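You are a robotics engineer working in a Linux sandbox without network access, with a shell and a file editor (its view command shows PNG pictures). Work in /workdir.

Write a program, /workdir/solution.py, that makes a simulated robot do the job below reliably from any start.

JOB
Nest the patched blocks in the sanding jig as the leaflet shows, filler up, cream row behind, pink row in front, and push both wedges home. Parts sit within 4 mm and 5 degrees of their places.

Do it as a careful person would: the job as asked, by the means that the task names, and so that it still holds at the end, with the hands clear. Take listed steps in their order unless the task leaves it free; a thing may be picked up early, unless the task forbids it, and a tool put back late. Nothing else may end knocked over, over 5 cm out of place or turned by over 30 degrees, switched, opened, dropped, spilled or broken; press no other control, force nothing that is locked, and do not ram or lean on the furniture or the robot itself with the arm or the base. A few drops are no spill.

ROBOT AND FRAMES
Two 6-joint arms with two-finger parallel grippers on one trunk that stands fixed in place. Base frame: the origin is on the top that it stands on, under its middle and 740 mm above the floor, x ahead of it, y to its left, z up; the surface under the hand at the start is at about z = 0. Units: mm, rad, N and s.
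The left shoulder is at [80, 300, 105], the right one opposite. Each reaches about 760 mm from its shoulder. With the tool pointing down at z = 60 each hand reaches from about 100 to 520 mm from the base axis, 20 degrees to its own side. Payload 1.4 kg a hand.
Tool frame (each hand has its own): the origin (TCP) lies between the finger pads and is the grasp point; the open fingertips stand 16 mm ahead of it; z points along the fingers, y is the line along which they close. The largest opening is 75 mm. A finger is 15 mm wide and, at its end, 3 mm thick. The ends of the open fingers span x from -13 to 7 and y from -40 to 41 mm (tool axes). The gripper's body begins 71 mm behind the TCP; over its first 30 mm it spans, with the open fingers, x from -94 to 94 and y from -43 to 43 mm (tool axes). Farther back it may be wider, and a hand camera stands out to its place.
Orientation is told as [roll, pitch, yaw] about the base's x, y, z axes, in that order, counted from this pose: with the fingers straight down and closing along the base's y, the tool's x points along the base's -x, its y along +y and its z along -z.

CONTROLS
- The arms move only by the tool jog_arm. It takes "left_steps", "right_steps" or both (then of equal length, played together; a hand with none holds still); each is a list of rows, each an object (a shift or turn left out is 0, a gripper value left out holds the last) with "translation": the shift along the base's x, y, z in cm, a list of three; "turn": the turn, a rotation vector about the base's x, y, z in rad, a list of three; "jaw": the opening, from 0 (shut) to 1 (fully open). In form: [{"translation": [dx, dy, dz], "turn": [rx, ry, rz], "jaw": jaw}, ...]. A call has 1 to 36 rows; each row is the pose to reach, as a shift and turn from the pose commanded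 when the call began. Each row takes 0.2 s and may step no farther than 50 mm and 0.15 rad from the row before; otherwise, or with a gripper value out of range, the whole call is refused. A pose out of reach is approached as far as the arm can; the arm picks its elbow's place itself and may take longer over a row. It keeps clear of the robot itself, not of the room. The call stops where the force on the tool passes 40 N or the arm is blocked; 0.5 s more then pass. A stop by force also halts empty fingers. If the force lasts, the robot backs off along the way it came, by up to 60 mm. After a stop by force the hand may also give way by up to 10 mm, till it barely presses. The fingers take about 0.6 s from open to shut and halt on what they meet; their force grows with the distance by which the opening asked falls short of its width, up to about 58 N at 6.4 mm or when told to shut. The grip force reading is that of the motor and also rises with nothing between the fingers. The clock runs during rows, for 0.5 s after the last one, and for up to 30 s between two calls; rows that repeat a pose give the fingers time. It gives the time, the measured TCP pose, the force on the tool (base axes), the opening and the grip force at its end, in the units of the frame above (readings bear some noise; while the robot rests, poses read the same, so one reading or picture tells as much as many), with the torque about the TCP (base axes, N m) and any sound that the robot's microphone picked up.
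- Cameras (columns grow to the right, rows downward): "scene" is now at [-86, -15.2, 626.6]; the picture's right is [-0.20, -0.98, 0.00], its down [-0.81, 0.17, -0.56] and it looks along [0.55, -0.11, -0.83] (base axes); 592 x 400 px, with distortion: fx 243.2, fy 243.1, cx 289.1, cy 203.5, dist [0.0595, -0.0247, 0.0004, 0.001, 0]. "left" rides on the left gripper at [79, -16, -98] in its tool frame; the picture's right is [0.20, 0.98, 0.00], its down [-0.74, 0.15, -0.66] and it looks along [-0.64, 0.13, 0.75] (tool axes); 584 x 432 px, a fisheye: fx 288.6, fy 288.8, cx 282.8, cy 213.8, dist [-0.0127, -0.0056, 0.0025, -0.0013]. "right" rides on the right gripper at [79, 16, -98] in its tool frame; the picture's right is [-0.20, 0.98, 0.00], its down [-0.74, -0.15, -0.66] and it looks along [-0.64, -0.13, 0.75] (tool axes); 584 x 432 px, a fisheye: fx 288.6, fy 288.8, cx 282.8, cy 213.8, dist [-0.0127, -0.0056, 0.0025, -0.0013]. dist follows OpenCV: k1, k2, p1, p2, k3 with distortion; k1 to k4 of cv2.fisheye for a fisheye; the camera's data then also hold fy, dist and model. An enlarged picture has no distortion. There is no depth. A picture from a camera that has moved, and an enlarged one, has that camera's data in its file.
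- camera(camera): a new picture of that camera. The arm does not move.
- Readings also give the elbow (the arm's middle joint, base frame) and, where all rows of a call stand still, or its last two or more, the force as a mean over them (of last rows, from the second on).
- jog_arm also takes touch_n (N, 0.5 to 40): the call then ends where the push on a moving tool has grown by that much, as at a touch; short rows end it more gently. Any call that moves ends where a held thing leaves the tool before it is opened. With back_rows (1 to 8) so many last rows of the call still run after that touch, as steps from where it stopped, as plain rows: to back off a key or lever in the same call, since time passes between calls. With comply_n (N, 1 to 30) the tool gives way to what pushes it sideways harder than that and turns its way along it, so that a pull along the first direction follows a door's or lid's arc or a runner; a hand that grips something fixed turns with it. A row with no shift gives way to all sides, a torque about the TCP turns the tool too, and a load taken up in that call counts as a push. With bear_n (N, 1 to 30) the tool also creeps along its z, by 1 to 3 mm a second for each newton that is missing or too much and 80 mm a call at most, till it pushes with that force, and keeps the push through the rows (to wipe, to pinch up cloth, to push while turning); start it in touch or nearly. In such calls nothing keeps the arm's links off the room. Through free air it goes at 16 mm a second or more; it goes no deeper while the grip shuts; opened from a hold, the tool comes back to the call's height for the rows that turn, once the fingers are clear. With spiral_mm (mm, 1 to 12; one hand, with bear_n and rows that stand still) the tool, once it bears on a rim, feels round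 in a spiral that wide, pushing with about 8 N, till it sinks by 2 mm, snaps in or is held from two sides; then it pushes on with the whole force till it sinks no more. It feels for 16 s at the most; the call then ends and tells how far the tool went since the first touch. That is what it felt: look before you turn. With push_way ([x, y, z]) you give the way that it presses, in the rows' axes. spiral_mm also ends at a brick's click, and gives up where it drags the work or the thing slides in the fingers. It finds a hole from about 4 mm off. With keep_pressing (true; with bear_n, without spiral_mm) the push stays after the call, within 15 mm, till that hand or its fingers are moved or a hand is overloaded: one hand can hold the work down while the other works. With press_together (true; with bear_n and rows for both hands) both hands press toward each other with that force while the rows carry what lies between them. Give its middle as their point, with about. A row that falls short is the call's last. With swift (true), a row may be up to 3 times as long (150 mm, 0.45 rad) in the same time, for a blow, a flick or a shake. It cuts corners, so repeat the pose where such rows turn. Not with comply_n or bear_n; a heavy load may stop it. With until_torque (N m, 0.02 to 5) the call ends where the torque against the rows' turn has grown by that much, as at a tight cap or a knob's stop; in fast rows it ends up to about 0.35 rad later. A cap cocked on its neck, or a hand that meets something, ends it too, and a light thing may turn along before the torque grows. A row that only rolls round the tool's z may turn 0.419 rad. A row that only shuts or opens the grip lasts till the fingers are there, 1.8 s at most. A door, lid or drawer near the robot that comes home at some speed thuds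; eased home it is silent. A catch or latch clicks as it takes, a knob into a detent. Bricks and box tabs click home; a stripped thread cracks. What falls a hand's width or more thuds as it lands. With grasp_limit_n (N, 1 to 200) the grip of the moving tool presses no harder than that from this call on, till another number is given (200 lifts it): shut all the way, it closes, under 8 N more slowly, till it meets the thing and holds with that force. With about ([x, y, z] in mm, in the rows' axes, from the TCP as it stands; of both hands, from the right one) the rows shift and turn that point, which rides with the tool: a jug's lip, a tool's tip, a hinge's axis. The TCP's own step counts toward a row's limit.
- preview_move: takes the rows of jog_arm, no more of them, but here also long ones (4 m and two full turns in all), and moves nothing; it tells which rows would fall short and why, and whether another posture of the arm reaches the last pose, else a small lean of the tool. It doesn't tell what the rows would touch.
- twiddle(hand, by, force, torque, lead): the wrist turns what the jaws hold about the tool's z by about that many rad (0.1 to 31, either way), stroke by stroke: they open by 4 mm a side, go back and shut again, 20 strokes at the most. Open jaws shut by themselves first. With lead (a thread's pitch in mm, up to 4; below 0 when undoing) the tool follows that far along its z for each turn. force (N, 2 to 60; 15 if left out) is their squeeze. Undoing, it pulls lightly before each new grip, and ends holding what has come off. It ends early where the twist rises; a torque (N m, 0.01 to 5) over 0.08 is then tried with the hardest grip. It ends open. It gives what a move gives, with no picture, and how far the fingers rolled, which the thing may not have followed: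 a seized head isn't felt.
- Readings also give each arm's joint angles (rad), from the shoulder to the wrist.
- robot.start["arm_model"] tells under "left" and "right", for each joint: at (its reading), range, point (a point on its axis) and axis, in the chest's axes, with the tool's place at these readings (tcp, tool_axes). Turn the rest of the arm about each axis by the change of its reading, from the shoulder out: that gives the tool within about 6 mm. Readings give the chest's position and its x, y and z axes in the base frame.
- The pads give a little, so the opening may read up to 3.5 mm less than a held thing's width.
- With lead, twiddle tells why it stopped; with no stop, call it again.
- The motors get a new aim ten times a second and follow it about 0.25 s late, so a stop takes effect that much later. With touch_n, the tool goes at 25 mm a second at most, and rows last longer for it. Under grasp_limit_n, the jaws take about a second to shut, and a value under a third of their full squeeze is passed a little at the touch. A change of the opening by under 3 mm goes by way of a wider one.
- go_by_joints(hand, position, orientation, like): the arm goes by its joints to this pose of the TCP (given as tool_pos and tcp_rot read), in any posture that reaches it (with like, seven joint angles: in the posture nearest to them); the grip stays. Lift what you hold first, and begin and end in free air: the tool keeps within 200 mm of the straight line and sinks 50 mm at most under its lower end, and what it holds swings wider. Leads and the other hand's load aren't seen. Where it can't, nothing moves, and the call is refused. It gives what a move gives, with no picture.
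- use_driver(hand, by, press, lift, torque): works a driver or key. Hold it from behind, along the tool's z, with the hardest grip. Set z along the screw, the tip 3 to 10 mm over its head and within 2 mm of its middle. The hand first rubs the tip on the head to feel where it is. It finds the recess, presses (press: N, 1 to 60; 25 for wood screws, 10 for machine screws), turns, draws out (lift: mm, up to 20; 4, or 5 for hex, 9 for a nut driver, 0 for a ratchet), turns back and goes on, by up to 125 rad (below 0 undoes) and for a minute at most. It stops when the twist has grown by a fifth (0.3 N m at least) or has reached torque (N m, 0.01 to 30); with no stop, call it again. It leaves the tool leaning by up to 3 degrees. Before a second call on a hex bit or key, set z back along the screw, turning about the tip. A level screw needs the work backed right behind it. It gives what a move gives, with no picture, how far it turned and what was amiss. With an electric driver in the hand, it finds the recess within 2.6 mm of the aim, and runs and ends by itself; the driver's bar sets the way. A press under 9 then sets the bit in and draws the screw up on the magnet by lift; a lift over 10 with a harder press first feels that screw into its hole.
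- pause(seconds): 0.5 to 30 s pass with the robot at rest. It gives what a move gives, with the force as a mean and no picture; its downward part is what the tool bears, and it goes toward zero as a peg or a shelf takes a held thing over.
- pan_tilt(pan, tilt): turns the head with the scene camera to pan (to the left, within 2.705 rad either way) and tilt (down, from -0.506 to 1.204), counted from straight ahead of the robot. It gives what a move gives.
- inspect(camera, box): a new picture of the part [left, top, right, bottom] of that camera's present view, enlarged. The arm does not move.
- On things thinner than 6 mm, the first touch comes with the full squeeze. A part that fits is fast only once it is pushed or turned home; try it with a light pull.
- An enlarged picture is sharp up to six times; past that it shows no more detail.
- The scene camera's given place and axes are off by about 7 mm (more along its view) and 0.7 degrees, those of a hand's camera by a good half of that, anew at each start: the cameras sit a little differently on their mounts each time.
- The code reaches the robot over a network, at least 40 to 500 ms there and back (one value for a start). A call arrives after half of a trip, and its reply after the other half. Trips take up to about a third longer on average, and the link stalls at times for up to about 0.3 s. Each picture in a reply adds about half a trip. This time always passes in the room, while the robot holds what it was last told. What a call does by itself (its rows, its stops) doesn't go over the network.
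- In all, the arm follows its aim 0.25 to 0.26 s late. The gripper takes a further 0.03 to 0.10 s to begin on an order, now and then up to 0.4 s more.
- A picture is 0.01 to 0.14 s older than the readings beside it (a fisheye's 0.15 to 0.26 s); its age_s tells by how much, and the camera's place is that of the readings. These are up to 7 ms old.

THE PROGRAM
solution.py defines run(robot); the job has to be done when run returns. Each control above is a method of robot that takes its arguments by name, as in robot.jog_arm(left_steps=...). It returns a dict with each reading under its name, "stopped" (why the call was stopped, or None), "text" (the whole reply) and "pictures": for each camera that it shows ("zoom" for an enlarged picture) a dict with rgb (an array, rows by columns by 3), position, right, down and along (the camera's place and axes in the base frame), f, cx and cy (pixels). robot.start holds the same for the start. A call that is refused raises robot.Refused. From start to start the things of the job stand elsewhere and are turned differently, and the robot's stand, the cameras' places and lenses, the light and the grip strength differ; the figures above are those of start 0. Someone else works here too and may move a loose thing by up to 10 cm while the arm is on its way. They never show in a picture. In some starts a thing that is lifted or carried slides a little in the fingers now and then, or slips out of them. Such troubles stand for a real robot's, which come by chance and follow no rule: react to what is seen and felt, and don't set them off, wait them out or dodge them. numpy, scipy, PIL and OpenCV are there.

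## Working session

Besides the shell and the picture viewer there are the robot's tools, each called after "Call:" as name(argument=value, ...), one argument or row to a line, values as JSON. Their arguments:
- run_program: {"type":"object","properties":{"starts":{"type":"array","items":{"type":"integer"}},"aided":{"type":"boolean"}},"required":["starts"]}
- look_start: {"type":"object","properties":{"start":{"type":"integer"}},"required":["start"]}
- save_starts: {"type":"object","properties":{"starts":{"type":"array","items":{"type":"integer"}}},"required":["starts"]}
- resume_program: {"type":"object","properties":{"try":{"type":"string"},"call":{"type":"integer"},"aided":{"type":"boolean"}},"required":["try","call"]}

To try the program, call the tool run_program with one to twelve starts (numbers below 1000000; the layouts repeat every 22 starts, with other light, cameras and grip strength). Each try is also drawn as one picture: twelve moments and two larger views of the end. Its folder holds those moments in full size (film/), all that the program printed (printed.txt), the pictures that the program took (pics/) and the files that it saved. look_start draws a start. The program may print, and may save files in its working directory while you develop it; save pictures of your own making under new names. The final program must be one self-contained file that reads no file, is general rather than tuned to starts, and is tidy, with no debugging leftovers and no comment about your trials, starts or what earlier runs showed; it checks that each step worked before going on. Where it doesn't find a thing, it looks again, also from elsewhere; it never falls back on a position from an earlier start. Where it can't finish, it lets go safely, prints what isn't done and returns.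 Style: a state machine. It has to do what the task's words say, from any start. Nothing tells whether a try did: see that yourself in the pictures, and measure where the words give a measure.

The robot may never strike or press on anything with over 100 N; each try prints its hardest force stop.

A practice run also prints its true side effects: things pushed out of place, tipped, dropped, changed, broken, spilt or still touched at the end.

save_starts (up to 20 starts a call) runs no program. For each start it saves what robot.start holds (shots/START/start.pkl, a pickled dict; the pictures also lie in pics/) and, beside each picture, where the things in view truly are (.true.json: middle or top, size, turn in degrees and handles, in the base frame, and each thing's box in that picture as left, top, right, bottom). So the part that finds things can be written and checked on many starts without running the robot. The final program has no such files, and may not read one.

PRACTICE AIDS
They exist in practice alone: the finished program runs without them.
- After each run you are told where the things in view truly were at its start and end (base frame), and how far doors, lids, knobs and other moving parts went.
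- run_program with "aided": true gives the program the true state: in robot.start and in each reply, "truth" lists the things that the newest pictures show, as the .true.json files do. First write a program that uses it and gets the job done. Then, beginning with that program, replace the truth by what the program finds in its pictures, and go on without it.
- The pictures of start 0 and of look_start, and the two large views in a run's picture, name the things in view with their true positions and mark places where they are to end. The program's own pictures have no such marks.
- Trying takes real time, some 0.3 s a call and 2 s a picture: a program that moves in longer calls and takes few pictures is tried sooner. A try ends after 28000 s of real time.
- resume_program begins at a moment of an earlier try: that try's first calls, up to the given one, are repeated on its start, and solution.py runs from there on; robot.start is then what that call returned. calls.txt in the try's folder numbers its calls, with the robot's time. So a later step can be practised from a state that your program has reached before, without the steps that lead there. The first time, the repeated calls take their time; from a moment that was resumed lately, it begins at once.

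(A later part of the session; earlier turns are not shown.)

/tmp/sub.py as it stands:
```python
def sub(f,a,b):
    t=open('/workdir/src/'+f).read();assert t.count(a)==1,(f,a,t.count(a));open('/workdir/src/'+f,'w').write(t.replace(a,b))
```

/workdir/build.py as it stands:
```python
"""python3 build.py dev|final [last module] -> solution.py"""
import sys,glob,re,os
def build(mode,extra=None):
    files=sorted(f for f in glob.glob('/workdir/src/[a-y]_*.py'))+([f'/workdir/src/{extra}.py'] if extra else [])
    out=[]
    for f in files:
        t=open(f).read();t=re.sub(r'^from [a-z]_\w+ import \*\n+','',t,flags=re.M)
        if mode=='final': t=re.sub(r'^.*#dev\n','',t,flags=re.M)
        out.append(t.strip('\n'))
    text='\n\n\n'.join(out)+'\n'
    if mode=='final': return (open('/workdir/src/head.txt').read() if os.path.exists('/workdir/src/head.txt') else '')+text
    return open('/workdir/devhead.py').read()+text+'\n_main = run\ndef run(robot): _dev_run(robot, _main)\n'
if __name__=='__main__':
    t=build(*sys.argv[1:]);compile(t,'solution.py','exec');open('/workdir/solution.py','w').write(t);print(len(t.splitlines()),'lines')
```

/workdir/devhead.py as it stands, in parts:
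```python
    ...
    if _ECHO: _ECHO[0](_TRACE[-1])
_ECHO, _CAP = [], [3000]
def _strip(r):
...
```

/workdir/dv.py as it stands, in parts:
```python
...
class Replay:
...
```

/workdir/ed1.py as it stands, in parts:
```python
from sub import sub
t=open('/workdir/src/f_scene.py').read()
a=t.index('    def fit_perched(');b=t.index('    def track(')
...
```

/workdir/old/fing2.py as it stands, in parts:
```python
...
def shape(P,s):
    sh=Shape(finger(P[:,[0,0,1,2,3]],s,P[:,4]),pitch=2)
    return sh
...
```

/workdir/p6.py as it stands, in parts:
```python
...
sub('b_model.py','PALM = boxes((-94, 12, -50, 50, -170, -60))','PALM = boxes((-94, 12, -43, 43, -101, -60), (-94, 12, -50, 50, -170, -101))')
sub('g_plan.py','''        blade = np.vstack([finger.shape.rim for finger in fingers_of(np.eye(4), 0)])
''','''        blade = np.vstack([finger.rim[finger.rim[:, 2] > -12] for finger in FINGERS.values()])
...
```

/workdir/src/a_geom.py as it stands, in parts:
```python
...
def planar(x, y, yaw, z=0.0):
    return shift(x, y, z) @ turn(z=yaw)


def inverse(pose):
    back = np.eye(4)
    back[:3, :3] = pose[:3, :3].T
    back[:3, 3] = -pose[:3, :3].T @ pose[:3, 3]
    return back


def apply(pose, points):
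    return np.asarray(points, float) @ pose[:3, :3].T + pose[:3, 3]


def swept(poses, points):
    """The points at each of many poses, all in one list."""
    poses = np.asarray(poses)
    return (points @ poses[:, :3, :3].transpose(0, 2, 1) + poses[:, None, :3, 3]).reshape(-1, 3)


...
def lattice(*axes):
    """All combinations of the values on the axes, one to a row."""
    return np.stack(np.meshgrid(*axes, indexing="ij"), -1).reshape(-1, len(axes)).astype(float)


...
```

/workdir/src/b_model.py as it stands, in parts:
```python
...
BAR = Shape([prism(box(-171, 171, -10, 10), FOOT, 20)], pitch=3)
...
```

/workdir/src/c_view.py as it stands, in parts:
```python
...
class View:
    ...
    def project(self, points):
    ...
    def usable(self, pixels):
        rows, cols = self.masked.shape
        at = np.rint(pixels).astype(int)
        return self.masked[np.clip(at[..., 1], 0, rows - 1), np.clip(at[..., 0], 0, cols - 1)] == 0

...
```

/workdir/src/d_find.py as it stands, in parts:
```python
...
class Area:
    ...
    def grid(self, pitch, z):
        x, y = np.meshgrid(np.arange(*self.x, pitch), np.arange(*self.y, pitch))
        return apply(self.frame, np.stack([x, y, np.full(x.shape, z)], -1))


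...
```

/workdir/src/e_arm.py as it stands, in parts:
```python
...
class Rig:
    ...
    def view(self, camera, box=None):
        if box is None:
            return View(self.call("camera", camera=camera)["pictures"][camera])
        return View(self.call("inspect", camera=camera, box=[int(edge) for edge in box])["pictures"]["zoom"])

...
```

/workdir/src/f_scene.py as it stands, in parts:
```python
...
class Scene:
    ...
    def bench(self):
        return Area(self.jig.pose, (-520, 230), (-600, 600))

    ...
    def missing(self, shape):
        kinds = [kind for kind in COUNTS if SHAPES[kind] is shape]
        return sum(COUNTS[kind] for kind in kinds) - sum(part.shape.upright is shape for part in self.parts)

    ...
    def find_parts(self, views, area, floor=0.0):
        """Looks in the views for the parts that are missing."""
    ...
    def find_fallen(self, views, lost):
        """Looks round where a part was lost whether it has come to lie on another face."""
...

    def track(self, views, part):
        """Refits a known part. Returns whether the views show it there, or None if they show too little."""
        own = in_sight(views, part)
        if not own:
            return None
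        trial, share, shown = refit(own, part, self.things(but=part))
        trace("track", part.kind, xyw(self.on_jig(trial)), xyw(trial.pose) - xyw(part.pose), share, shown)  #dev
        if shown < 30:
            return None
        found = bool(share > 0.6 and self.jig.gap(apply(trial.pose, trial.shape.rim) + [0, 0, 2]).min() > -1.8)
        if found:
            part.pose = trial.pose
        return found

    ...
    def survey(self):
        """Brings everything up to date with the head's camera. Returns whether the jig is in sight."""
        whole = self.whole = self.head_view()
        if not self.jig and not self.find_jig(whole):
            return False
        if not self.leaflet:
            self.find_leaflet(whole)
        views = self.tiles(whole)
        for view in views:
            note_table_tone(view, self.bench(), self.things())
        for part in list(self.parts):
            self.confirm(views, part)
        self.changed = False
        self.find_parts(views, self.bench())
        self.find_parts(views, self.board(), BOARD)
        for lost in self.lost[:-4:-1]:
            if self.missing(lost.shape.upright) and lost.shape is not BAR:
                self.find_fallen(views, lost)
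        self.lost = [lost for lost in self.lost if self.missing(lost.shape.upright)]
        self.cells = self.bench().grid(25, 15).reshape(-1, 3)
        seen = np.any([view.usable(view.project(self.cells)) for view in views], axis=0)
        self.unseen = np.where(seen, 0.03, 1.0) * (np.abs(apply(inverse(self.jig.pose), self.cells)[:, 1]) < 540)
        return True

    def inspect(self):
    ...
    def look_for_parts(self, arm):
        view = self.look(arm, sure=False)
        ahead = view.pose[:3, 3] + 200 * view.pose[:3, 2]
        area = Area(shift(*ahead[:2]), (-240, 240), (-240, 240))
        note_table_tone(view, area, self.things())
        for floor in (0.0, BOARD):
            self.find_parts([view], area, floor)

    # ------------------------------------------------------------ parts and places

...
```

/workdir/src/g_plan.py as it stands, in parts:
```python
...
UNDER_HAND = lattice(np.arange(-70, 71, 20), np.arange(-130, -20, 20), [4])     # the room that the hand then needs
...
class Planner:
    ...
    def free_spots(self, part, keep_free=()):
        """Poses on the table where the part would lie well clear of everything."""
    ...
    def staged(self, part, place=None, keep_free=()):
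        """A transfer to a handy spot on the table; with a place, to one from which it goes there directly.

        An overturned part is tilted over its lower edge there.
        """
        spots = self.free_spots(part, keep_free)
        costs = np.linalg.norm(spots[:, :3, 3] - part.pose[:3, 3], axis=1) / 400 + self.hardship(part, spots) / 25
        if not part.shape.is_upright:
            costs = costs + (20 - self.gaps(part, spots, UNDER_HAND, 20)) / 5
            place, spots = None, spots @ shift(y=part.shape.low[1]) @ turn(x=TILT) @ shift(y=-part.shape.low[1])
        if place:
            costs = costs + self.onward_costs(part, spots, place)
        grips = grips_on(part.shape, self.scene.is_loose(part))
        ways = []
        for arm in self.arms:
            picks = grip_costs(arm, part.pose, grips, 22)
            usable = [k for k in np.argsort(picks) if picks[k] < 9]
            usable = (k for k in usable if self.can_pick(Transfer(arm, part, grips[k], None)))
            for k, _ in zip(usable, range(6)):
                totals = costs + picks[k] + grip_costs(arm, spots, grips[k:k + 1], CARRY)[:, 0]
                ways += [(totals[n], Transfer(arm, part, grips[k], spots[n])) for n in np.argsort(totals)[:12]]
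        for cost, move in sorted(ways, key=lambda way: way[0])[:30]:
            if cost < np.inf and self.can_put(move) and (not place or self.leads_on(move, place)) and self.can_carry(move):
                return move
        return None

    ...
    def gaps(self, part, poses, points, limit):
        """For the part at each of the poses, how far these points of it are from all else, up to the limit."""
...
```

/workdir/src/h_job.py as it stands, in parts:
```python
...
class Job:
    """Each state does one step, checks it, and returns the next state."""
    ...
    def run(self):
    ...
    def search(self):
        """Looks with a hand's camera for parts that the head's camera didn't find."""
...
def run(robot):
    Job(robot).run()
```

View /workdir/runs/020_start2/film.png

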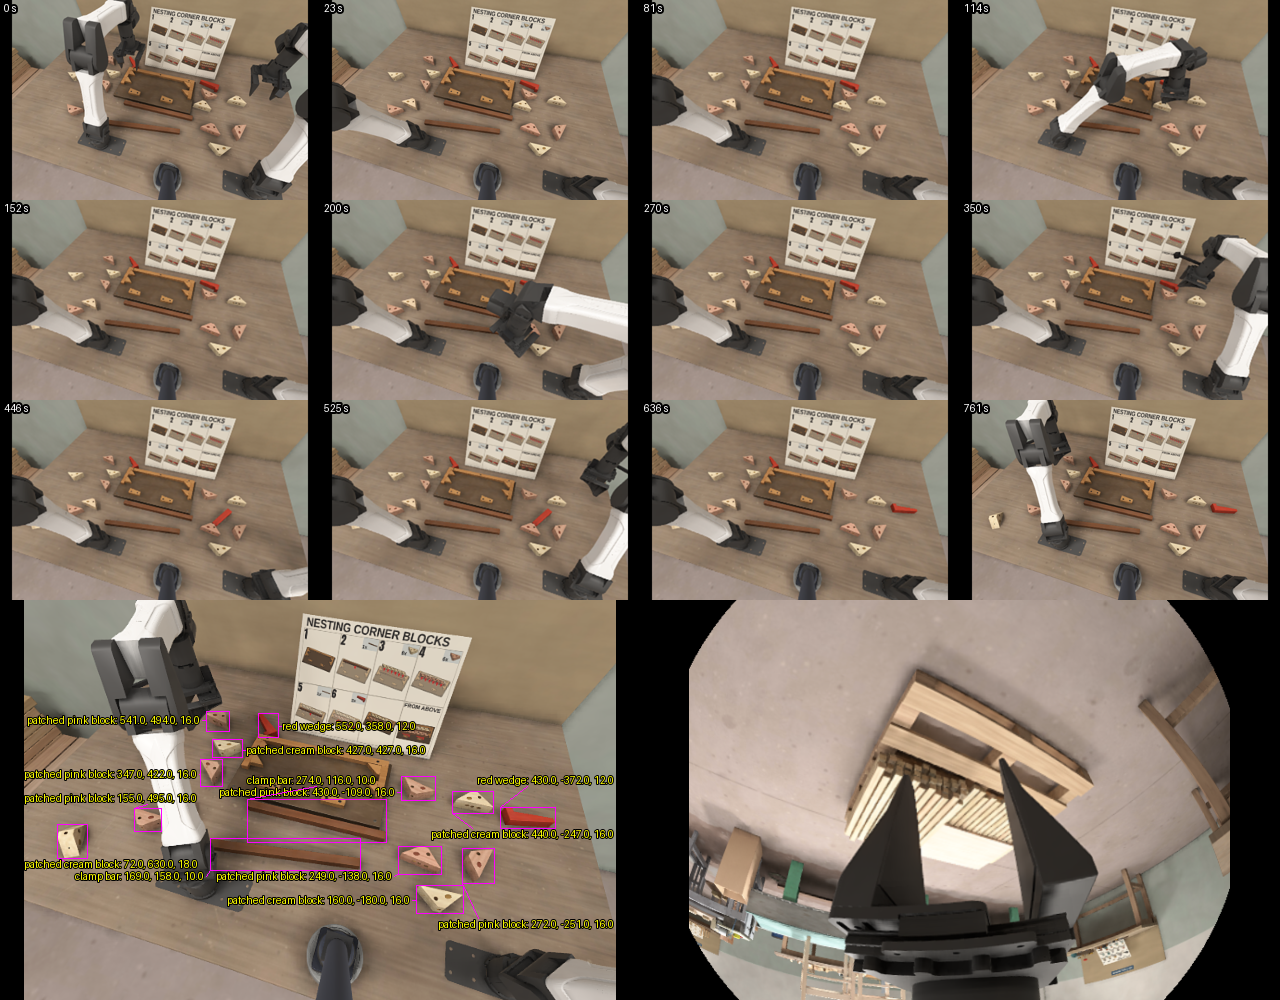

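```bash
cd /workdir && for s in 16 15 19 41; do echo "== $s"; grep -E "PLAN|TROUBLE|TIP|fallen" runs/020_start$s/trace.txt | sed -E 's/ +/ /g' | cut -c1-200; done
```

```text
== 16
[30] PLAN None approach left cream [-256.57 261.03 -80.64] [-385. 245. -120.] 51.80 [ 0.25 483.59 31.98 0.7 -0. -0.26] [ 0.5 416.98 31.98 -0.25 0. -0.26]
[46] PLAN None Side left pink [-248.62 403.55 116.41] [ 0.32 645.6 26.1 1.61 -0.7 -0. ] [ 0.34 541.58 26.1 1.59 -0.7 0. ] [-303.94 320.24 116.41]
[61] PLAN None approach left pink [-140.51 247.07 95.65] [-315. 245. 30.] 51.80 [ 0.04 539.17 31.81 0.83 0. -0.52] [ 0.36 439.93 31.81 -0.62 -0. -0.52]
[75] PLAN None Side left cream [-60.96 290.68 105.69] [ -0.03 657.72 26.1 1.61 -0.7 -0. ] [ 0.05 566.86 26.1 1.52 -0.7 -0. ] [-157.23 263.63 105.69]
[90] PLAN None Edge left wedge [ 52.61 235.45 -63.8 ] [ -0.16 693.82 23.14 1.55 -0.87 0. ] [ -0.25 646.43 23.14 1.65 -0.87 0. ] [ 47.64 160.62 -63.8 ]
[107] PLAN None Top left wedge [ 42.03 162.63 -62.02] [ -0.29 626.3 26.84 1.6 -0.7 -0. ] [ -0.45 606.71 26.84 1.76 -0.7 -0. ] [ 64.5 65.19 -62.02]
[123] PLAN None Side left wedge [ 65.52 77.18 -62.27] [ -0.3 625.01 26.1 1.47 -0.7 -0. ] [ -0.46 605.21 26.1 1.64 -0.7 -0. ] [ 87.55 -20.36 -62.27]
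[140] PLAN None Side right wedge [ 95.37 -15.07 -63.53] [ 0.44 604.9 27.29 1.62 -0.52 -0. ] [ 0.48 518.06 27.29 1.58 -0.52 -0. ] [ 48.43 -85.93 -63.53]
[157] PLAN None approach left pink [-315.58 244.46 30.58] [-315. -245. -30.] 51.80 [ 0.35 442.22 31.78 -0.61 0. -0.17] [ -1.22 201.52 31.78 -0.1 -0. -0.17]
[171] PLAN None approach left pink [-304.71 319.38 117.97] [-315. 280. 60.] 51.80 [ 0.38 514.11 31.99 0.89 0. -0.44] [ 0.38 471.5 31.99 -0.12 0. -0.44]
[185] PLAN None Edge left cream [-131.51 440.83 -104.22] [ 0.23 717.59 26.19 1.56 -1.05 -0. ] [ 0.23 615.16 26.19 1.57 -1.05 -0. ] [-180.33 353.55 -104.22]
[202] PLAN None approach left cream [-180.99 355.49 -107.37] [ -70. -280. 120.] 51.80 [ 0.22 598.44 31.05 0.26 -0. -0.7 ] [ -1.05 441.7 31.05 -0.79 -0. -0.7 ]
[216] PLAN None Side left cream [-157.15 262.91 107.04] [ 0.05 566.4 28.02 1.62 -0.35 0. ] [ 0.16 479.5 28.02 1.51 -0.35 0. ] [-252.76 233.6 107.04]
[231] PLAN None Edge left pink [ 6.64 426.56 -166.16] [ 0.04 759.67 20.42 -1.98 1.31 -0. ] [ 0.17 720.14 20.42 -2.11 1.31 -0. ] [ -89.41 454.39 -166.16]
[248] TROUBLE the pink block didn't follow the fingers
[248] PLAN None Edge left pink [ 6.63 426.55 -166.11] [ 0.04 759.68 20.42 -1.98 1.31 -0. ] [ 0.17 720.06 20.42 -2.11 1.31 0. ] [ -89.44 454.3 -166.11]
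[265] TROUBLE the pink block didn't follow the fingers
[265] PLAN None Top left pink [ 6.62 427.58 -165.54] [ 0.1 754.1 20.42 1.54 -1.31 -0. ] [ 0.21 696.06 20.42 1.43 -1.31 -0. ] [ -93.37 428.53 -165.54]
[280] PLAN None Edge left pink [ -19.51 412.65 -167.38] [ 0.11 741.64 24.21 1.98 -1.13 -0. ] [ 0.09 639.84 24.21 2. -1.13 -0. ] [ -73.06 328.19 -167.38]
[295] PLAN None Side left pink [ -68.98 336.2 -164.15] [ 0.09 678.57 32.34 1.54 -0.79 -0. ] [ 0.02 585.26 32.34 1.62 -0.79 -0. ] [ -93.43 239.24 -164.15]
[310] PLAN None approach left pink [ -69.12 265.01 -129.31] [-175. 280. -120.] 51.80 [ -0.02 597.52 31.05 0.11 -0. -0.7 ] [ 0.14 539.12 31.05 0.12 0. -0.7 ]
[318] TROUBLE the left arm was stopped: stopped in row 8 (left hand): the held thing left the tool; the commanded pose is now the measured one
[329] fallen 4 [-203.66 245.5 0. 0. -0. -104.27] 16.59
[329] fallen 4 [-203.66 245.5 0. -0. -0. 75.74] 16.58
[329] fallen 1 [-193.74 286.14 0. 0. 0. -100.83] 27.09
[329] fallen 1 [-193.74 286.14 0. 0. -0. 79.18] 27.09
[329] fallen 3 [-198.16 277.64 0. 0. -0. -95.86] 20.13
[329] fallen 1 [-193.98 286.16 0. 0. 0. -100.16] 27.09
[329] fallen 2 [-197.93 277.64 0. -0. -0. 84.33] 22.04
[329] fallen 1 [-193.99 286.17 0. 0. -0. 79.86] 27.09
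== 15
[30] PLAN None approach left cream [-309.4 239.9 80.61] [-420. 175. 90.] 51.80 [ 0.36 430.09 31.78 0.26 -0. -0.17] [ 0.58 333.56 31.78 0.21 0. -0.17]
[47] PLAN None Side left pink [-247.3 373.86 118.18] [ 0.32 606. 27.29 1.61 -0.52 -0. ] [ 0.34 501.5 27.29 1.59 -0.52 -0. ] [-300.02 288.89 118.18]
[62] PLAN None Side left pink [-135.32 311.94 94.72] [ 0.09 607.17 27.29 1.62 -0.52 0. ] [ 0.15 506.7 27.29 1.57 -0.52 0. ] [-217.52 254.99 94.72]
[77] PLAN None Side left cream [-62.97 265.69 98.79] [ -0.05 623.15 26.1 1.62 -0.7 -0. ] [ 0.06 538.43 26.1 1.51 -0.7 -0. ] [-161.79 250.41 98.79]
[92] PLAN None approach left pink [-298.45 286.86 119.89] [-350. 210. 120.] 51.80 [ 0.37 478.2 31.98 0.93 0. -0.26] [ 0.42 387.46 31.98 0.89 0. -0.26]
[106] PLAN None approach left pink [-216.03 254.92 95.04] [-420. 280. 60.] 51.80 [ 0.19 487.74 32.05 0.68 0. -0.35] [ 0.64 435.26 32.05 -0.37 -0. -0.35]
[120] PLAN None Side left cream [-147.48 428.87 -107.31] [ 0.25 705.96 30.53 -2. 0.96 0. ] [ 0.3 606.04 30.53 -2.05 0.96 0. ] [-220.99 361.07 -107.31]
[136] PLAN None approach left cream [-221.75 358.3 -106.83] [-245. 210. -150.] 51.80 [ 0.31 570.38 31.49 0.19 0. -0.61] [ 0.21 431.35 31.49 -0.47 -0. -0.61]
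[150] PLAN None Edge left wedge [ 53.82 296.18 -66.17] [ -0.13 709.09 19.19 2.05 -1.05 -0. ] [ -0.02 669.82 19.19 1.94 -1.05 -0. ] [-20.78 325.07 -66.17]
[165] PLAN None approach left cream [-162.17 252.17 100.25] [-280. 280. 30.] 51.80 [ 0.1 516.83 31.81 0.86 0. -0.52] [ 0.35 476.28 31.81 -0.61 -0. -0.52]
[180] PLAN None Edge left wedge [-16.37 321.49 -65.36] [ -0.01 678.64 23.14 1.59 -0.87 0. ] [ 0.01 581.54 23.14 1.57 -0.87 0. ] [-89.53 260.89 -65.36]
[195] PLAN None Side left wedge [-83.27 263.73 -63. ] [ -0.04 606.16 20.29 1.63 -0.52 -0. ] [ 0.1 538.22 20.29 1.49 -0.52 -0. ] [-183.14 268.97 -63. ]
[210] PLAN None approach left wedge [-181.48 266.32 -57.18] [-140. -420. 60.] 54 [ 0.07 506.43 26.64 -1.86 -0. 0.44] [ -1.33 433.94 26.64 1.59 -0. 0.44]
[227] PLAN None Edge left pink [-37.03 414.67 -87.89] [ 0.1 729.58 24.21 1.59 -1.13 -0. ] [ 0.11 627.29 24.21 1.58 -1.13 -0. ] [-105.1 341.4 -87.89]
[242] PLAN None Side left pink [-101.78 341.56 -88.31] [ 0.12 652.89 33.1 1.57 -0.7 -0. ] [ 0.14 548.43 33.1 1.56 -0.7 -0. ] [-170.38 268.79 -88.31]
== 19
[29] PLAN None approach right pink [-221.92 -243.57 -112.36] [-385. -175. -90.] 51.80 [ -0.13 467.35 31.78 -1.05 0. -0.17] [ -0.4 324.46 31.78 -0.38 0. -0.17]
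[43] PLAN None approach right pink [-204.85 -396.94 -80.76] [-245. -280. -120.] 51.80 [ -0.26 598.36 31.05 -0.36 0. -0.7 ] [ -0.2 481.77 31.05 -1.11 -0. -0.7 ]
[57] PLAN None approach right cream [-143.54 -250.23 -72.14] [-385. -70. -30.] 51.80 [ -0.02 519.42 31.99 -0.46 -0. -0.44] [ -0.25 227.88 31.99 0.51 0. -0.44]
[71] PLAN None Side right pink [ -66.29 -317.06 100.39] [ 0.02 655.16 26.1 1.54 -0.7 -0. ] [ -0.05 560.87 26.1 1.62 -0.7 -0. ] [-160.49 -283.49 100.39]
[87] PLAN None Edge right wedge [ 31.12 -276.64 -97.61] [ 0.15 685.63 23.14 1.56 -0.87 0. ] [ 0.07 597.85 23.14 1.64 -0.87 0. ] [ -68. -263.39 -97.61]
[104] PLAN None approach right pink [-160.38 -287.74 104.47] [-420. -315. 90.] 51.80 [ -0.09 536.22 31.99 -0.44 -0. -0.44] [ -0.59 446.46 31.99 -0.19 0. -0.44]
[118] PLAN None Side right wedge [ -65.33 -266.19 -97.19] [ 0.08 623.15 20.29 1.55 -0.52 -0. ] [ -0. 558.19 20.29 1.63 -0.52 -0. ] [-139.74 -256.81 -97.19]
[135] PLAN None approach right wedge [-140.84 -271.05 -63.95] [-315. 175. -60.] 54 [ -0.06 574.86 26.49 -0.27 0. -0.61] [ 0.86 209.01 26.49 -1.12 0. -0.61]
[150] PLAN None Edge right cream [ -47.15 -423.24 -91.65] [ -0.09 726.37 26.19 1.57 -1.05 0. ] [ -0.1 624.11 26.19 1.58 -1.05 -0. ] [-115.8 -350.53 -91.65]
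[166] PLAN None Side right cream [-112.22 -352.69 -93.04] [ -0.1 655.3 26.1 1.57 -0.7 -0. ] [ -0.11 550.44 26.1 1.58 -0.7 -0. ] [-179.08 -278.33 -93.04]
== 41
[30] PLAN None approach right pink [-221.9 -243.62 -112.3 ] [-385. -175. -90.] 51.80 [ -0.15 483.1 31.78 -1.02 0. -0.17] [ -0.42 342.7 31.78 -0.36 0. -0.17]
[44] PLAN None approach right pink [-204.94 -397.02 -80.93] [-420. -35. 0.] 51.80 [ -0.27 615.45 31.05 -0.35 0. -0.7 ] [ -0.38 199.71 31.05 1.17 -0. -0.7 ]
[59] PLAN None approach right cream [-143.59 -250.38 -72.27] [-245. -245. -60.] 51.80 [ -0.04 533.85 31.99 -0.43 -0. -0.44] [ -0.19 466.5 31.99 -0.06 0. -0.44]
[73] PLAN None Side right pink [ -66.25 -317.14 100.51] [ 0.01 668.93 26.1 1.54 -0.7 -0. ] [ -0.07 575.78 26.1 1.62 -0.7 -0. ] [-160.52 -283.77 100.51]
[90] PLAN None approach right pink [-153.62 -303.49 124.14] [-315. 175. 120.] 51.80 [ -0.12 566.58 31.81 -0.07 0. -0.52] [ 0.96 190.76 31.81 -1.22 0. -0.52]
[104] PLAN None Side right wedge [ 31.23 -276.72 -97.6 ] [ 0.14 714.55 24.48 -1.59 0.87 0. ] [ 0.06 625.38 24.48 -1.51 0.87 0. ] [ -67.89 -263.49 -97.6 ]
[120] PLAN None Side right wedge [ -65.07 -261.1 -100.33] [ 0.07 631.8 20.29 1.55 -0.52 0. ] [ -0.07 564.22 20.29 1.68 -0.52 -0. ] [-164.74 -269.23 -100.33]
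[138] PLAN None approach right wedge [-167.68 -278.73 -70.46] [-420. -315. -60.] 54 [ -0.13 578.65 26.81 -0.31 0. -0.52] [ -0.57 504.82 26.81 0.32 0. -0.52]
[152] PLAN None Edge right cream [ -47.18 -423.21 -91.61] [ -0.1 741.61 26.19 1.57 -1.05 0. ] [ -0.12 639.49 26.19 1.58 -1.05 0. ] [-115.88 -350.54 -91.61]
[169] PLAN None Side right cream [-112.48 -354.75 -92.81] [ -0.12 672.22 26.1 1.57 -0.7 0. ] [ -0.13 567.54 26.1 1.58 -0.7 0. ] [-179.64 -280.67 -92.81]
```

View /workdir/runs/020_start16/film.png

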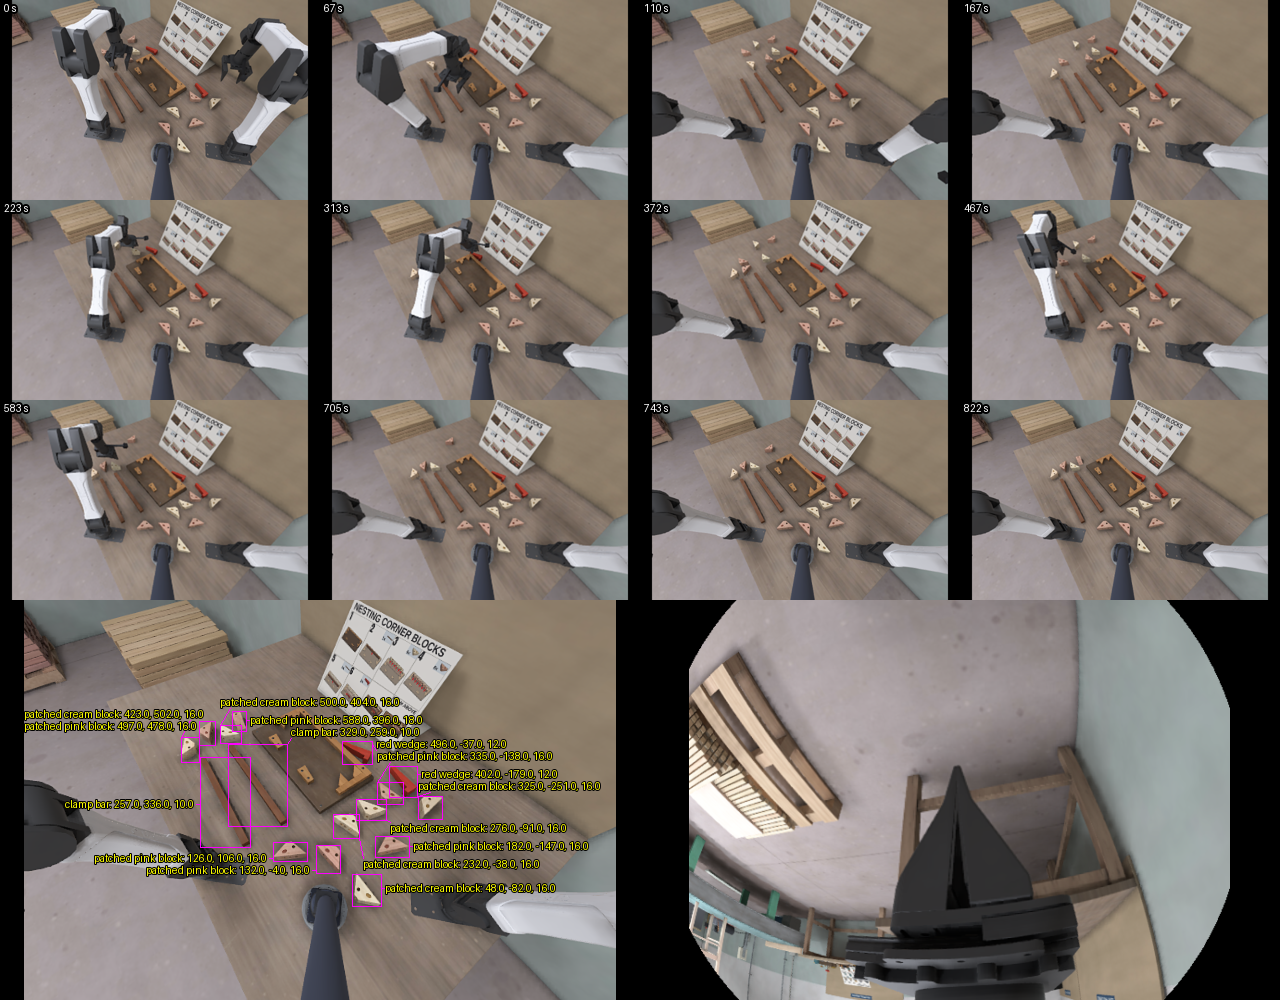

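```bash
cd /workdir && cat sub.py && python3 - <<'E'
from sub import sub
sub('f_scene.py','''    def track(self, views, part):''','''    def find_lost(self, views):
        for lost in self.lost[:-4:-1]:
            if self.missing(lost.shape.upright) and lost.shape is not BAR:
                self.find_fallen(views, lost)
        self.lost = [lost for lost in self.lost if self.missing(lost.shape.upright)]

    def track(self, views, part):''')
sub('f_scene.py','''        for lost in self.lost[:-4:-1]:
            if self.missing(lost.shape.upright) and lost.shape is not BAR:
                self.find_fallen(views, lost)
        self.lost = [lost for lost in self.lost if self.missing(lost.shape.upright)]
        self.cells = self.bench().grid(25, 15).reshape(-1, 3)
        seen = np.any([view.usable(view.project(self.cells)) for view in views], axis=0)
        self.unseen = np.where(seen, 0.03, 1.0) * (np.abs(apply(inverse(self.jig.pose), self.cells)[:, 1]) < 540)
        return True
''','''        self.find_lost(views)
        self.cells = self.bench().grid(25, 15).reshape(-1, 3)
        seen = np.any([view.usable(view.project(self.cells)) for view in views], axis=0)
        self.unseen = np.where(seen, 0.03, 1.0) * (np.abs(apply(inverse(self.jig.pose), self.cells)[:, 1]) < 540)
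        for lost in self.lost:
            self.unseen += np.linalg.norm((self.cells - lost.pose[:3, 3])[:, :2], axis=1) < 100
        return True

    def overlooks(self, poses):
        """Whether the head's camera sees all round each of the poses while the arms are parked."""
        points = swept(poses, lattice([-60, 0, 60], [-60, 0, 60], [20]))
        return self.whole.usable(self.whole.project(points)).reshape(len(poses), -1).all(1)
''')
sub('f_scene.py','''            self.find_parts([view], area, floor)
''','''            self.find_parts([view], area, floor)
        self.find_lost([view])
''')
sub('g_plan.py','''            costs = costs + (20 - self.gaps(part, spots, UNDER_HAND, 20)) / 5
''','''            costs = costs + (20 - self.gaps(part, spots, UNDER_HAND, 20)) / 5 + 3 * ~self.scene.overlooks(spots)
''')
E
cat dv.py | head -80; grep -l "left the tool" runs/01[5-9]*/trace.txt runs/020*/trace.txt | wc -l
```

```text
def sub(f,a,b):
    t=open('/workdir/src/'+f).read();assert t.count(a)==1,(f,a,t.count(a));open('/workdir/src/'+f,'w').write(t.replace(a,b))
"""dev helpers"""
import sys,os,json,glob,pickle,time
os.environ['OMP_NUM_THREADS']=os.environ['OPENBLAS_NUM_THREADS']='1'
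sys.path.insert(0,os.environ.get('SRC','/workdir/src'))
from PIL import Image
import builtins,devhead
for _n in('trace','U','xyw'):setattr(builtins,_n,getattr(devhead,_n))
devhead._ECHO.append(print)
import importlib
globals().update({k:v for k,v in vars(importlib.import_module(sorted(os.path.basename(f)[:-3] for f in glob.glob('/workdir/src/[a-y]_*.py'))[-1])).items() if k[0]!='_'})
np.set_printoptions(precision=2,suppress=True,linewidth=200)
U=np.array([1,1,1,57.3,57.3,57.3])
def pic(f):
    d=json.load(open(f[:-4]+'.json'));d['rgb']=np.array(Image.open(f).convert('RGB'));return d
def draw(v,T,others=(),k=1,gamma=0.8):
    im=(255*(v.rgb/255.)**gamma).astype('u1');im[v.masked>0]=im[v.masked>0]//4*3+np.array([0,0,50],'u1')
    im=cv2.resize(im,None,fx=k,fy=k,interpolation=cv2.INTER_CUBIC)
    if T:
        for u in v.project(v.edges(T,others)[0]):
            x,y=np.rint((u+.5)*k-.5).astype(int);im[y,x]=(0,255,0)
    return im
def mont(ims,cols,out='v/a.png',scale=1):
    h=max(i.shape[0] for i in ims);w=max(i.shape[1] for i in ims);R=np.zeros((h*((len(ims)-1)//cols+1),w*cols,3),'u1')
    for k,i in enumerate(ims):R[k//cols*h:k//cols*h+i.shape[0],k%cols*w:k%cols*w+i.shape[1]]=i
    if scale!=1:R=cv2.resize(R,None,fx=scale,fy=scale,interpolation=cv2.INTER_AREA)
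    Image.fromarray(R).save(out)
def read_tool(r,h):
    T=shift(*r[h+'_tool_pos']);T[:3,:3]=Rotation.from_euler('xyz',r[h+'_tcp_rot']).as_matrix();return T@DOWN
def robot_things(r):
    T=[]
    for h,s in SIDES.items():
        t=read_tool(r,h);T+=hand_of(t,r[h+'_opening'])+links_of(s,joints_for(s,t))
    return T
def xyw(p): return np.array([p[0,3],p[1,3],yaw_of(p)/DEG])
class End(BaseException): pass
def load_log(run):
    L=pickle.load(open(run+'/log.pkl','rb'));fs=sorted(glob.glob(run+'/pics/*.png'),key=lambda f:int(os.path.basename(f).split('_')[0]))
    k=len(L[0][2]['pictures'])
    for i,l in enumerate(L):
        for c,p in l[2]['pictures'].items():
            if i==0: p['file']=f'{run}/pics/000_{c}.png'
            else: p['file']=fs[k] if k<len(fs) else None;k+=1
    return L
def with_rgb(r):
    r=dict(r);r['pictures']={c:dict(p,rgb=np.array(Image.open(p['file']).convert('RGB'))) for c,p in r['pictures'].items() if p['file'] and os.path.exists(p['file'])};return r
class Replay:
    class Refused(Exception): pass
    def __init__(s,run,stop=10**9):
        s.L=load_log(run);s.k=0;s.start=with_rgb(s.L[0][2]);s.stop=stop;devhead._LOG[:]=[0]
    def __getattr__(s,name):
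        def call(**k):
            if s.k+1>=len(s.L) or s.k+1>s.stop: raise End()
            if s.L[s.k+1][0]!=name: print('DIVERGED at',s.k+1,name,s.L[s.k+1][0]);raise End()
            s.k+=1;devhead._LOG.append(0);r=s.L[s.k][2]
            if 'refused' in r: raise s.Refused(r['refused'])
            return with_rgb(r)
        return call
def truth_of(L):
    d={}
    for l in L:
        for t in l[2].get('truth') or []: d[tuple(t['centre'])]=t
    return [t for t in d.values() if t['name']!='leaflet']
def kind_of(t): return [k for k in SHAPES if k in t['name']][0]
def why(arm,tools,opening,obstacles,held=None):
    tools=np.asarray(tools);out=['room %.2f'%arm.room(tools).min()]
    if arm.room(tools).min()<=-1: return out
    hand=hand_of(np.eye(4),opening)+([held] if held else [])
    for h in hand:
        for o in obstacles:
            c=clearance(swept(tools,h.skin()),[o],14)
            if c<14: out.append(f'{h.kind}-{o.kind} {c:.1f}')
    for k in (1,2,3):
        P=np.vstack([links_of(arm.side,q)[k].skin() for q in arm.joints(tools)])
        for o in obstacles:
            c=clearance(P,[o],18)
            if c<18: out.append(f'link{k}-{o.kind} {c:.1f}')
    W=np.vstack([h.skin() for h in hand])
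    out.append('self %.1f'%min(clearance(apply(t,W),links_of(arm.side,q)[:2],20) for t,q in zip(tools,arm.joints(tools))))
    return out
class R0:
14
```

```bash
cd /workdir && for f in runs/01[5-9]*/trace.txt runs/020*/trace.txt; do awk -v f=$(basename $(dirname $f)) '/STATE/{st=$3} /PLAN/{pl=$3" "$4" "$5} /TROUBLE/{print f, $1, st, "|", pl, "|", substr($0, index($0,"TROUBLE")+8, 70)}' $f; done | grep -v "not where it was" | grep -v "didn't follow" | cut -c1-170 | tail -70
```

```text
016_start9 [334] recover | middle bar approach | there is no spot to set the part down
016_start9 [334] recover | middle bar approach | there is no spot to set the part down
016_start9 [334] recover | middle bar approach | there is no spot to set the part down
016_start9 [334] recover | middle bar approach | there is no spot to set the part down
016_start9 [334] recover | middle bar approach | there is no spot to set the part down
016_start9 [334] recover | middle bar approach | there is no spot to set the part down
016_start9 [334] recover | middle bar approach | there is no spot to set the part down
016_start9 [334] recover | middle bar approach | there is no spot to set the part down
017_start11 [91] carry | cream block 6 | the right arm has no free way
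017_start14 [88] grasp | cream block 6 | the right arm was stopped: stopped in row 8 (right hand): the held thi
017_start14 [117] grasp | cream block 5 | the left arm was stopped: stopped in row 8 (left hand): the held thing
017_start15 [565] carry | pink block 3 | the left arm was stopped: stopped in row 16 (left hand): the held thin
017_start15 [705] choose | left wedge push | no part in sight can be brought to be the right wedge
017_start15 [715] choose | left wedge push | no part in sight can be brought to be the right wedge
017_start15 [724] choose | left wedge push | no part in sight can be brought to be the right wedge
017_start15 [733] choose | left wedge push | no part in sight can be brought to be the right wedge
017_start15 [742] choose | left wedge push | no part in sight can be brought to be the right wedge
017_start15 [751] choose | left wedge push | no part in sight can be brought to be the right wedge
017_start15 [760] choose | left wedge push | no part in sight can be brought to be the right wedge
017_start15 [769] choose | left wedge push | no part in sight can be brought to be the right wedge
017_start15 [778] choose | left wedge push | no part in sight can be brought to be the right wedge
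017_start15 [787] choose | left wedge push | no part in sight can be brought to be the right wedge
017_start16 [433] grasp | cream block 2 | the left arm was stopped: stopped in row 8 (left hand): the held thing
017_start16 [498] grasp | cream block 4 | the right arm was stopped: stopped in row 8 (right hand): the held thi
017_start16 [571] choose | cream block 4 | no part in sight can be brought to be the cream block 3 from the left
017_start16 [611] choose | cream block 4 | no part in sight can be brought to be the cream block 3 from the left
017_start16 [650] choose | cream block 4 | no part in sight can be brought to be the cream block 3 from the left
017_start16 [689] choose | cream block 4 | no part in sight can be brought to be the cream block 3 from the left
017_start16 [728] choose | cream block 4 | no part in sight can be brought to be the cream block 3 from the left
017_start16 [767] choose | cream block 4 | no part in sight can be brought to be the cream block 3 from the left
017_start16 [806] choose | cream block 4 | no part in sight can be brought to be the cream block 3 from the left
017_start16 [845] choose | cream block 4 | no part in sight can be brought to be the cream block 3 from the left
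017_start16 [884] choose | cream block 4 | no part in sight can be brought to be the cream block 3 from the left
017_start16 [923] choose | cream block 4 | no part in sight can be brought to be the cream block 3 from the left
017_start17 [60] grasp | cream block 1 | the left arm was stopped: stopped in row 8 (left hand): the held thing
017_start17 [247] grasp | pink block 2 | the left arm was stopped: stopped in row 8 (left hand): the held thing
017_start19 [485] grasp | None approach right | the right arm doesn't reach
017_start8 [285] seat | front bar approach | the front bar doesn't go in
017_start9 [182] choose | cream block 4 | no part in sight can be brought to be the cream block 3 from the left
017_start9 [194] choose | cream block 4 | no part in sight can be brought to be the cream block 3 from the left
017_start9 [204] choose | cream block 4 | no part in sight can be brought to be the cream block 3 from the left
017_start9 [214] choose | cream block 4 | no part in sight can be brought to be the cream block 3 from the left
017_start9 [224] choose | cream block 4 | no part in sight can be brought to be the cream block 3 from the left
017_start9 [234] choose | cream block 4 | no part in sight can be brought to be the cream block 3 from the left
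017_start9 [244] choose | cream block 4 | no part in sight can be brought to be the cream block 3 from the left
017_start9 [254] choose | cream block 4 | no part in sight can be brought to be the cream block 3 from the left
017_start9 [264] choose | cream block 4 | no part in sight can be brought to be the cream block 3 from the left
017_start9 [274] choose | cream block 4 | no part in sight can be brought to be the cream block 3 from the left
018_start16 [669] seat | cream block 1 | the cream block has slid too far in the fingers
018_start16 [706] adjust | cream block 1 | the left arm is held back
018_start16 [707] carry | None carry left | the left arm is held back
018_start16 [708] carry | None carry left | the left arm is held back
018_start16 [709] carry | None carry left | the left arm is held back
018_start16 [710] carry | None carry left | the left arm is held back
018_start16 [711] carry | None carry left | the left arm is held back
018_start16 [712] carry | None carry left | the left arm is held back
018_start16 [713] carry | None carry left | the left arm is held back
018_start16 [714] carry | None carry left | the left arm is held back
018_start16 [715] carry | None carry left | the left arm doesn't reach
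019_start23 [428] carry | right wedge approach | the right arm was stopped: stopped in row 11 (right hand): the held th
019_start32 [60] grasp | cream block 1 | the cream block is not between the fingers
019_start32 [342] grasp | front bar approach | the right arm doesn't reach
019_start32 [358] grasp | front bar approach | the right arm doesn't reach
019_start32 [375] grasp | front bar approach | the right arm doesn't reach
019_start32 [395] grasp | front bar approach | the right arm was stopped: stopped in row 9 (right hand): the held thi
019_start41 [49] verify | None approach right | the pink block doesn't lie where it was put
019_start9 [286] grasp | pink block 1 | the left arm was stopped: stopped in row 8 (left hand): the held thing
019_start9 [307] carry | pink block 1 | the left arm was stopped: stopped in row 11 (left hand): the held thin
020_start16 [318] carry | None approach left | the left arm was stopped: stopped in row 8 (left hand): the held thing
020_start9 [86] grasp | None approach right | the right arm was stopped: stopped in row 8 (right hand): the held thi
```

```bash
cd /workdir && sed -i 's/_ECHO, _CAP = \[\], \[3000\]/_ECHO, _CAP = [], [6000]/' devhead.py && python3 build.py dev && rm -rf old/src_021 && cp -r src old/src_021 && cat > t_rep.py <<'E'
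"""t_rep.py RUN stop: replays a run through the present sources"""
from dv import *
r=Replay('runs/'+sys.argv[1],int(sys.argv[2]));devhead._ECHO[:]=[lambda l: print(re.sub(' +',' ',l)[:170]) if re.search(sys.argv[3] if len(sys.argv)>3 else 'PLAN|TROUBLE',l) else None]
job=Job(r)
try: job.run()
except End: print('end at',r.k)
E
time python3 t_rep.py 020_start16 80 && python3 - <<'E'
from dv import *
devhead._ECHO[:]=[]
r=Replay('runs/020_start2',33);job=Job(r)
try: job.run()
except End: pass
s=job.scene;p=s.parts[5];spots=job.planner.free_spots(p);ok=s.overlooks(spots);print(len(spots),ok.mean(), s.overlooks(np.array([planar(72,630,0),planar(430,-372,0)])))
E
```

```text
2484 lines
[30] PLAN None approach left cream [-256.57 261.03 -80.64] [-385. 245. -120.] 51.80 [ 0.25 483.59 31.98 0.7 -0. -0.26] [ 0.5 416.98 31.98 -0.25 0. -0.26]
[46] PLAN None Side left pink [-248.62 403.55 116.41] [ 0.32 645.6 26.1 1.61 -0.7 -0. ] [ 0.34 541.58 26.1 1.59 -0.7 0. ] [-303.94 320.24 116.41]
[61] PLAN None approach left pink [-140.51 247.07 95.65] [-315. 245. 30.] 51.80 [ 0.04 539.17 31.81 0.83 0. -0.52] [ 0.36 439.93 31.81 -0.62 -0. -0.52]
[75] PLAN None Side left cream [-60.96 290.68 105.69] [ -0.03 657.72 26.1 1.61 -0.7 -0. ] [ 0.05 566.86 26.1 1.52 -0.7 -0. ] [-157.23 263.63 105.69]
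end at 80
508 0.5196850393700787 [False  True]
real	1m5.552s
user	1m1.535s
sys	0m1.196s
```

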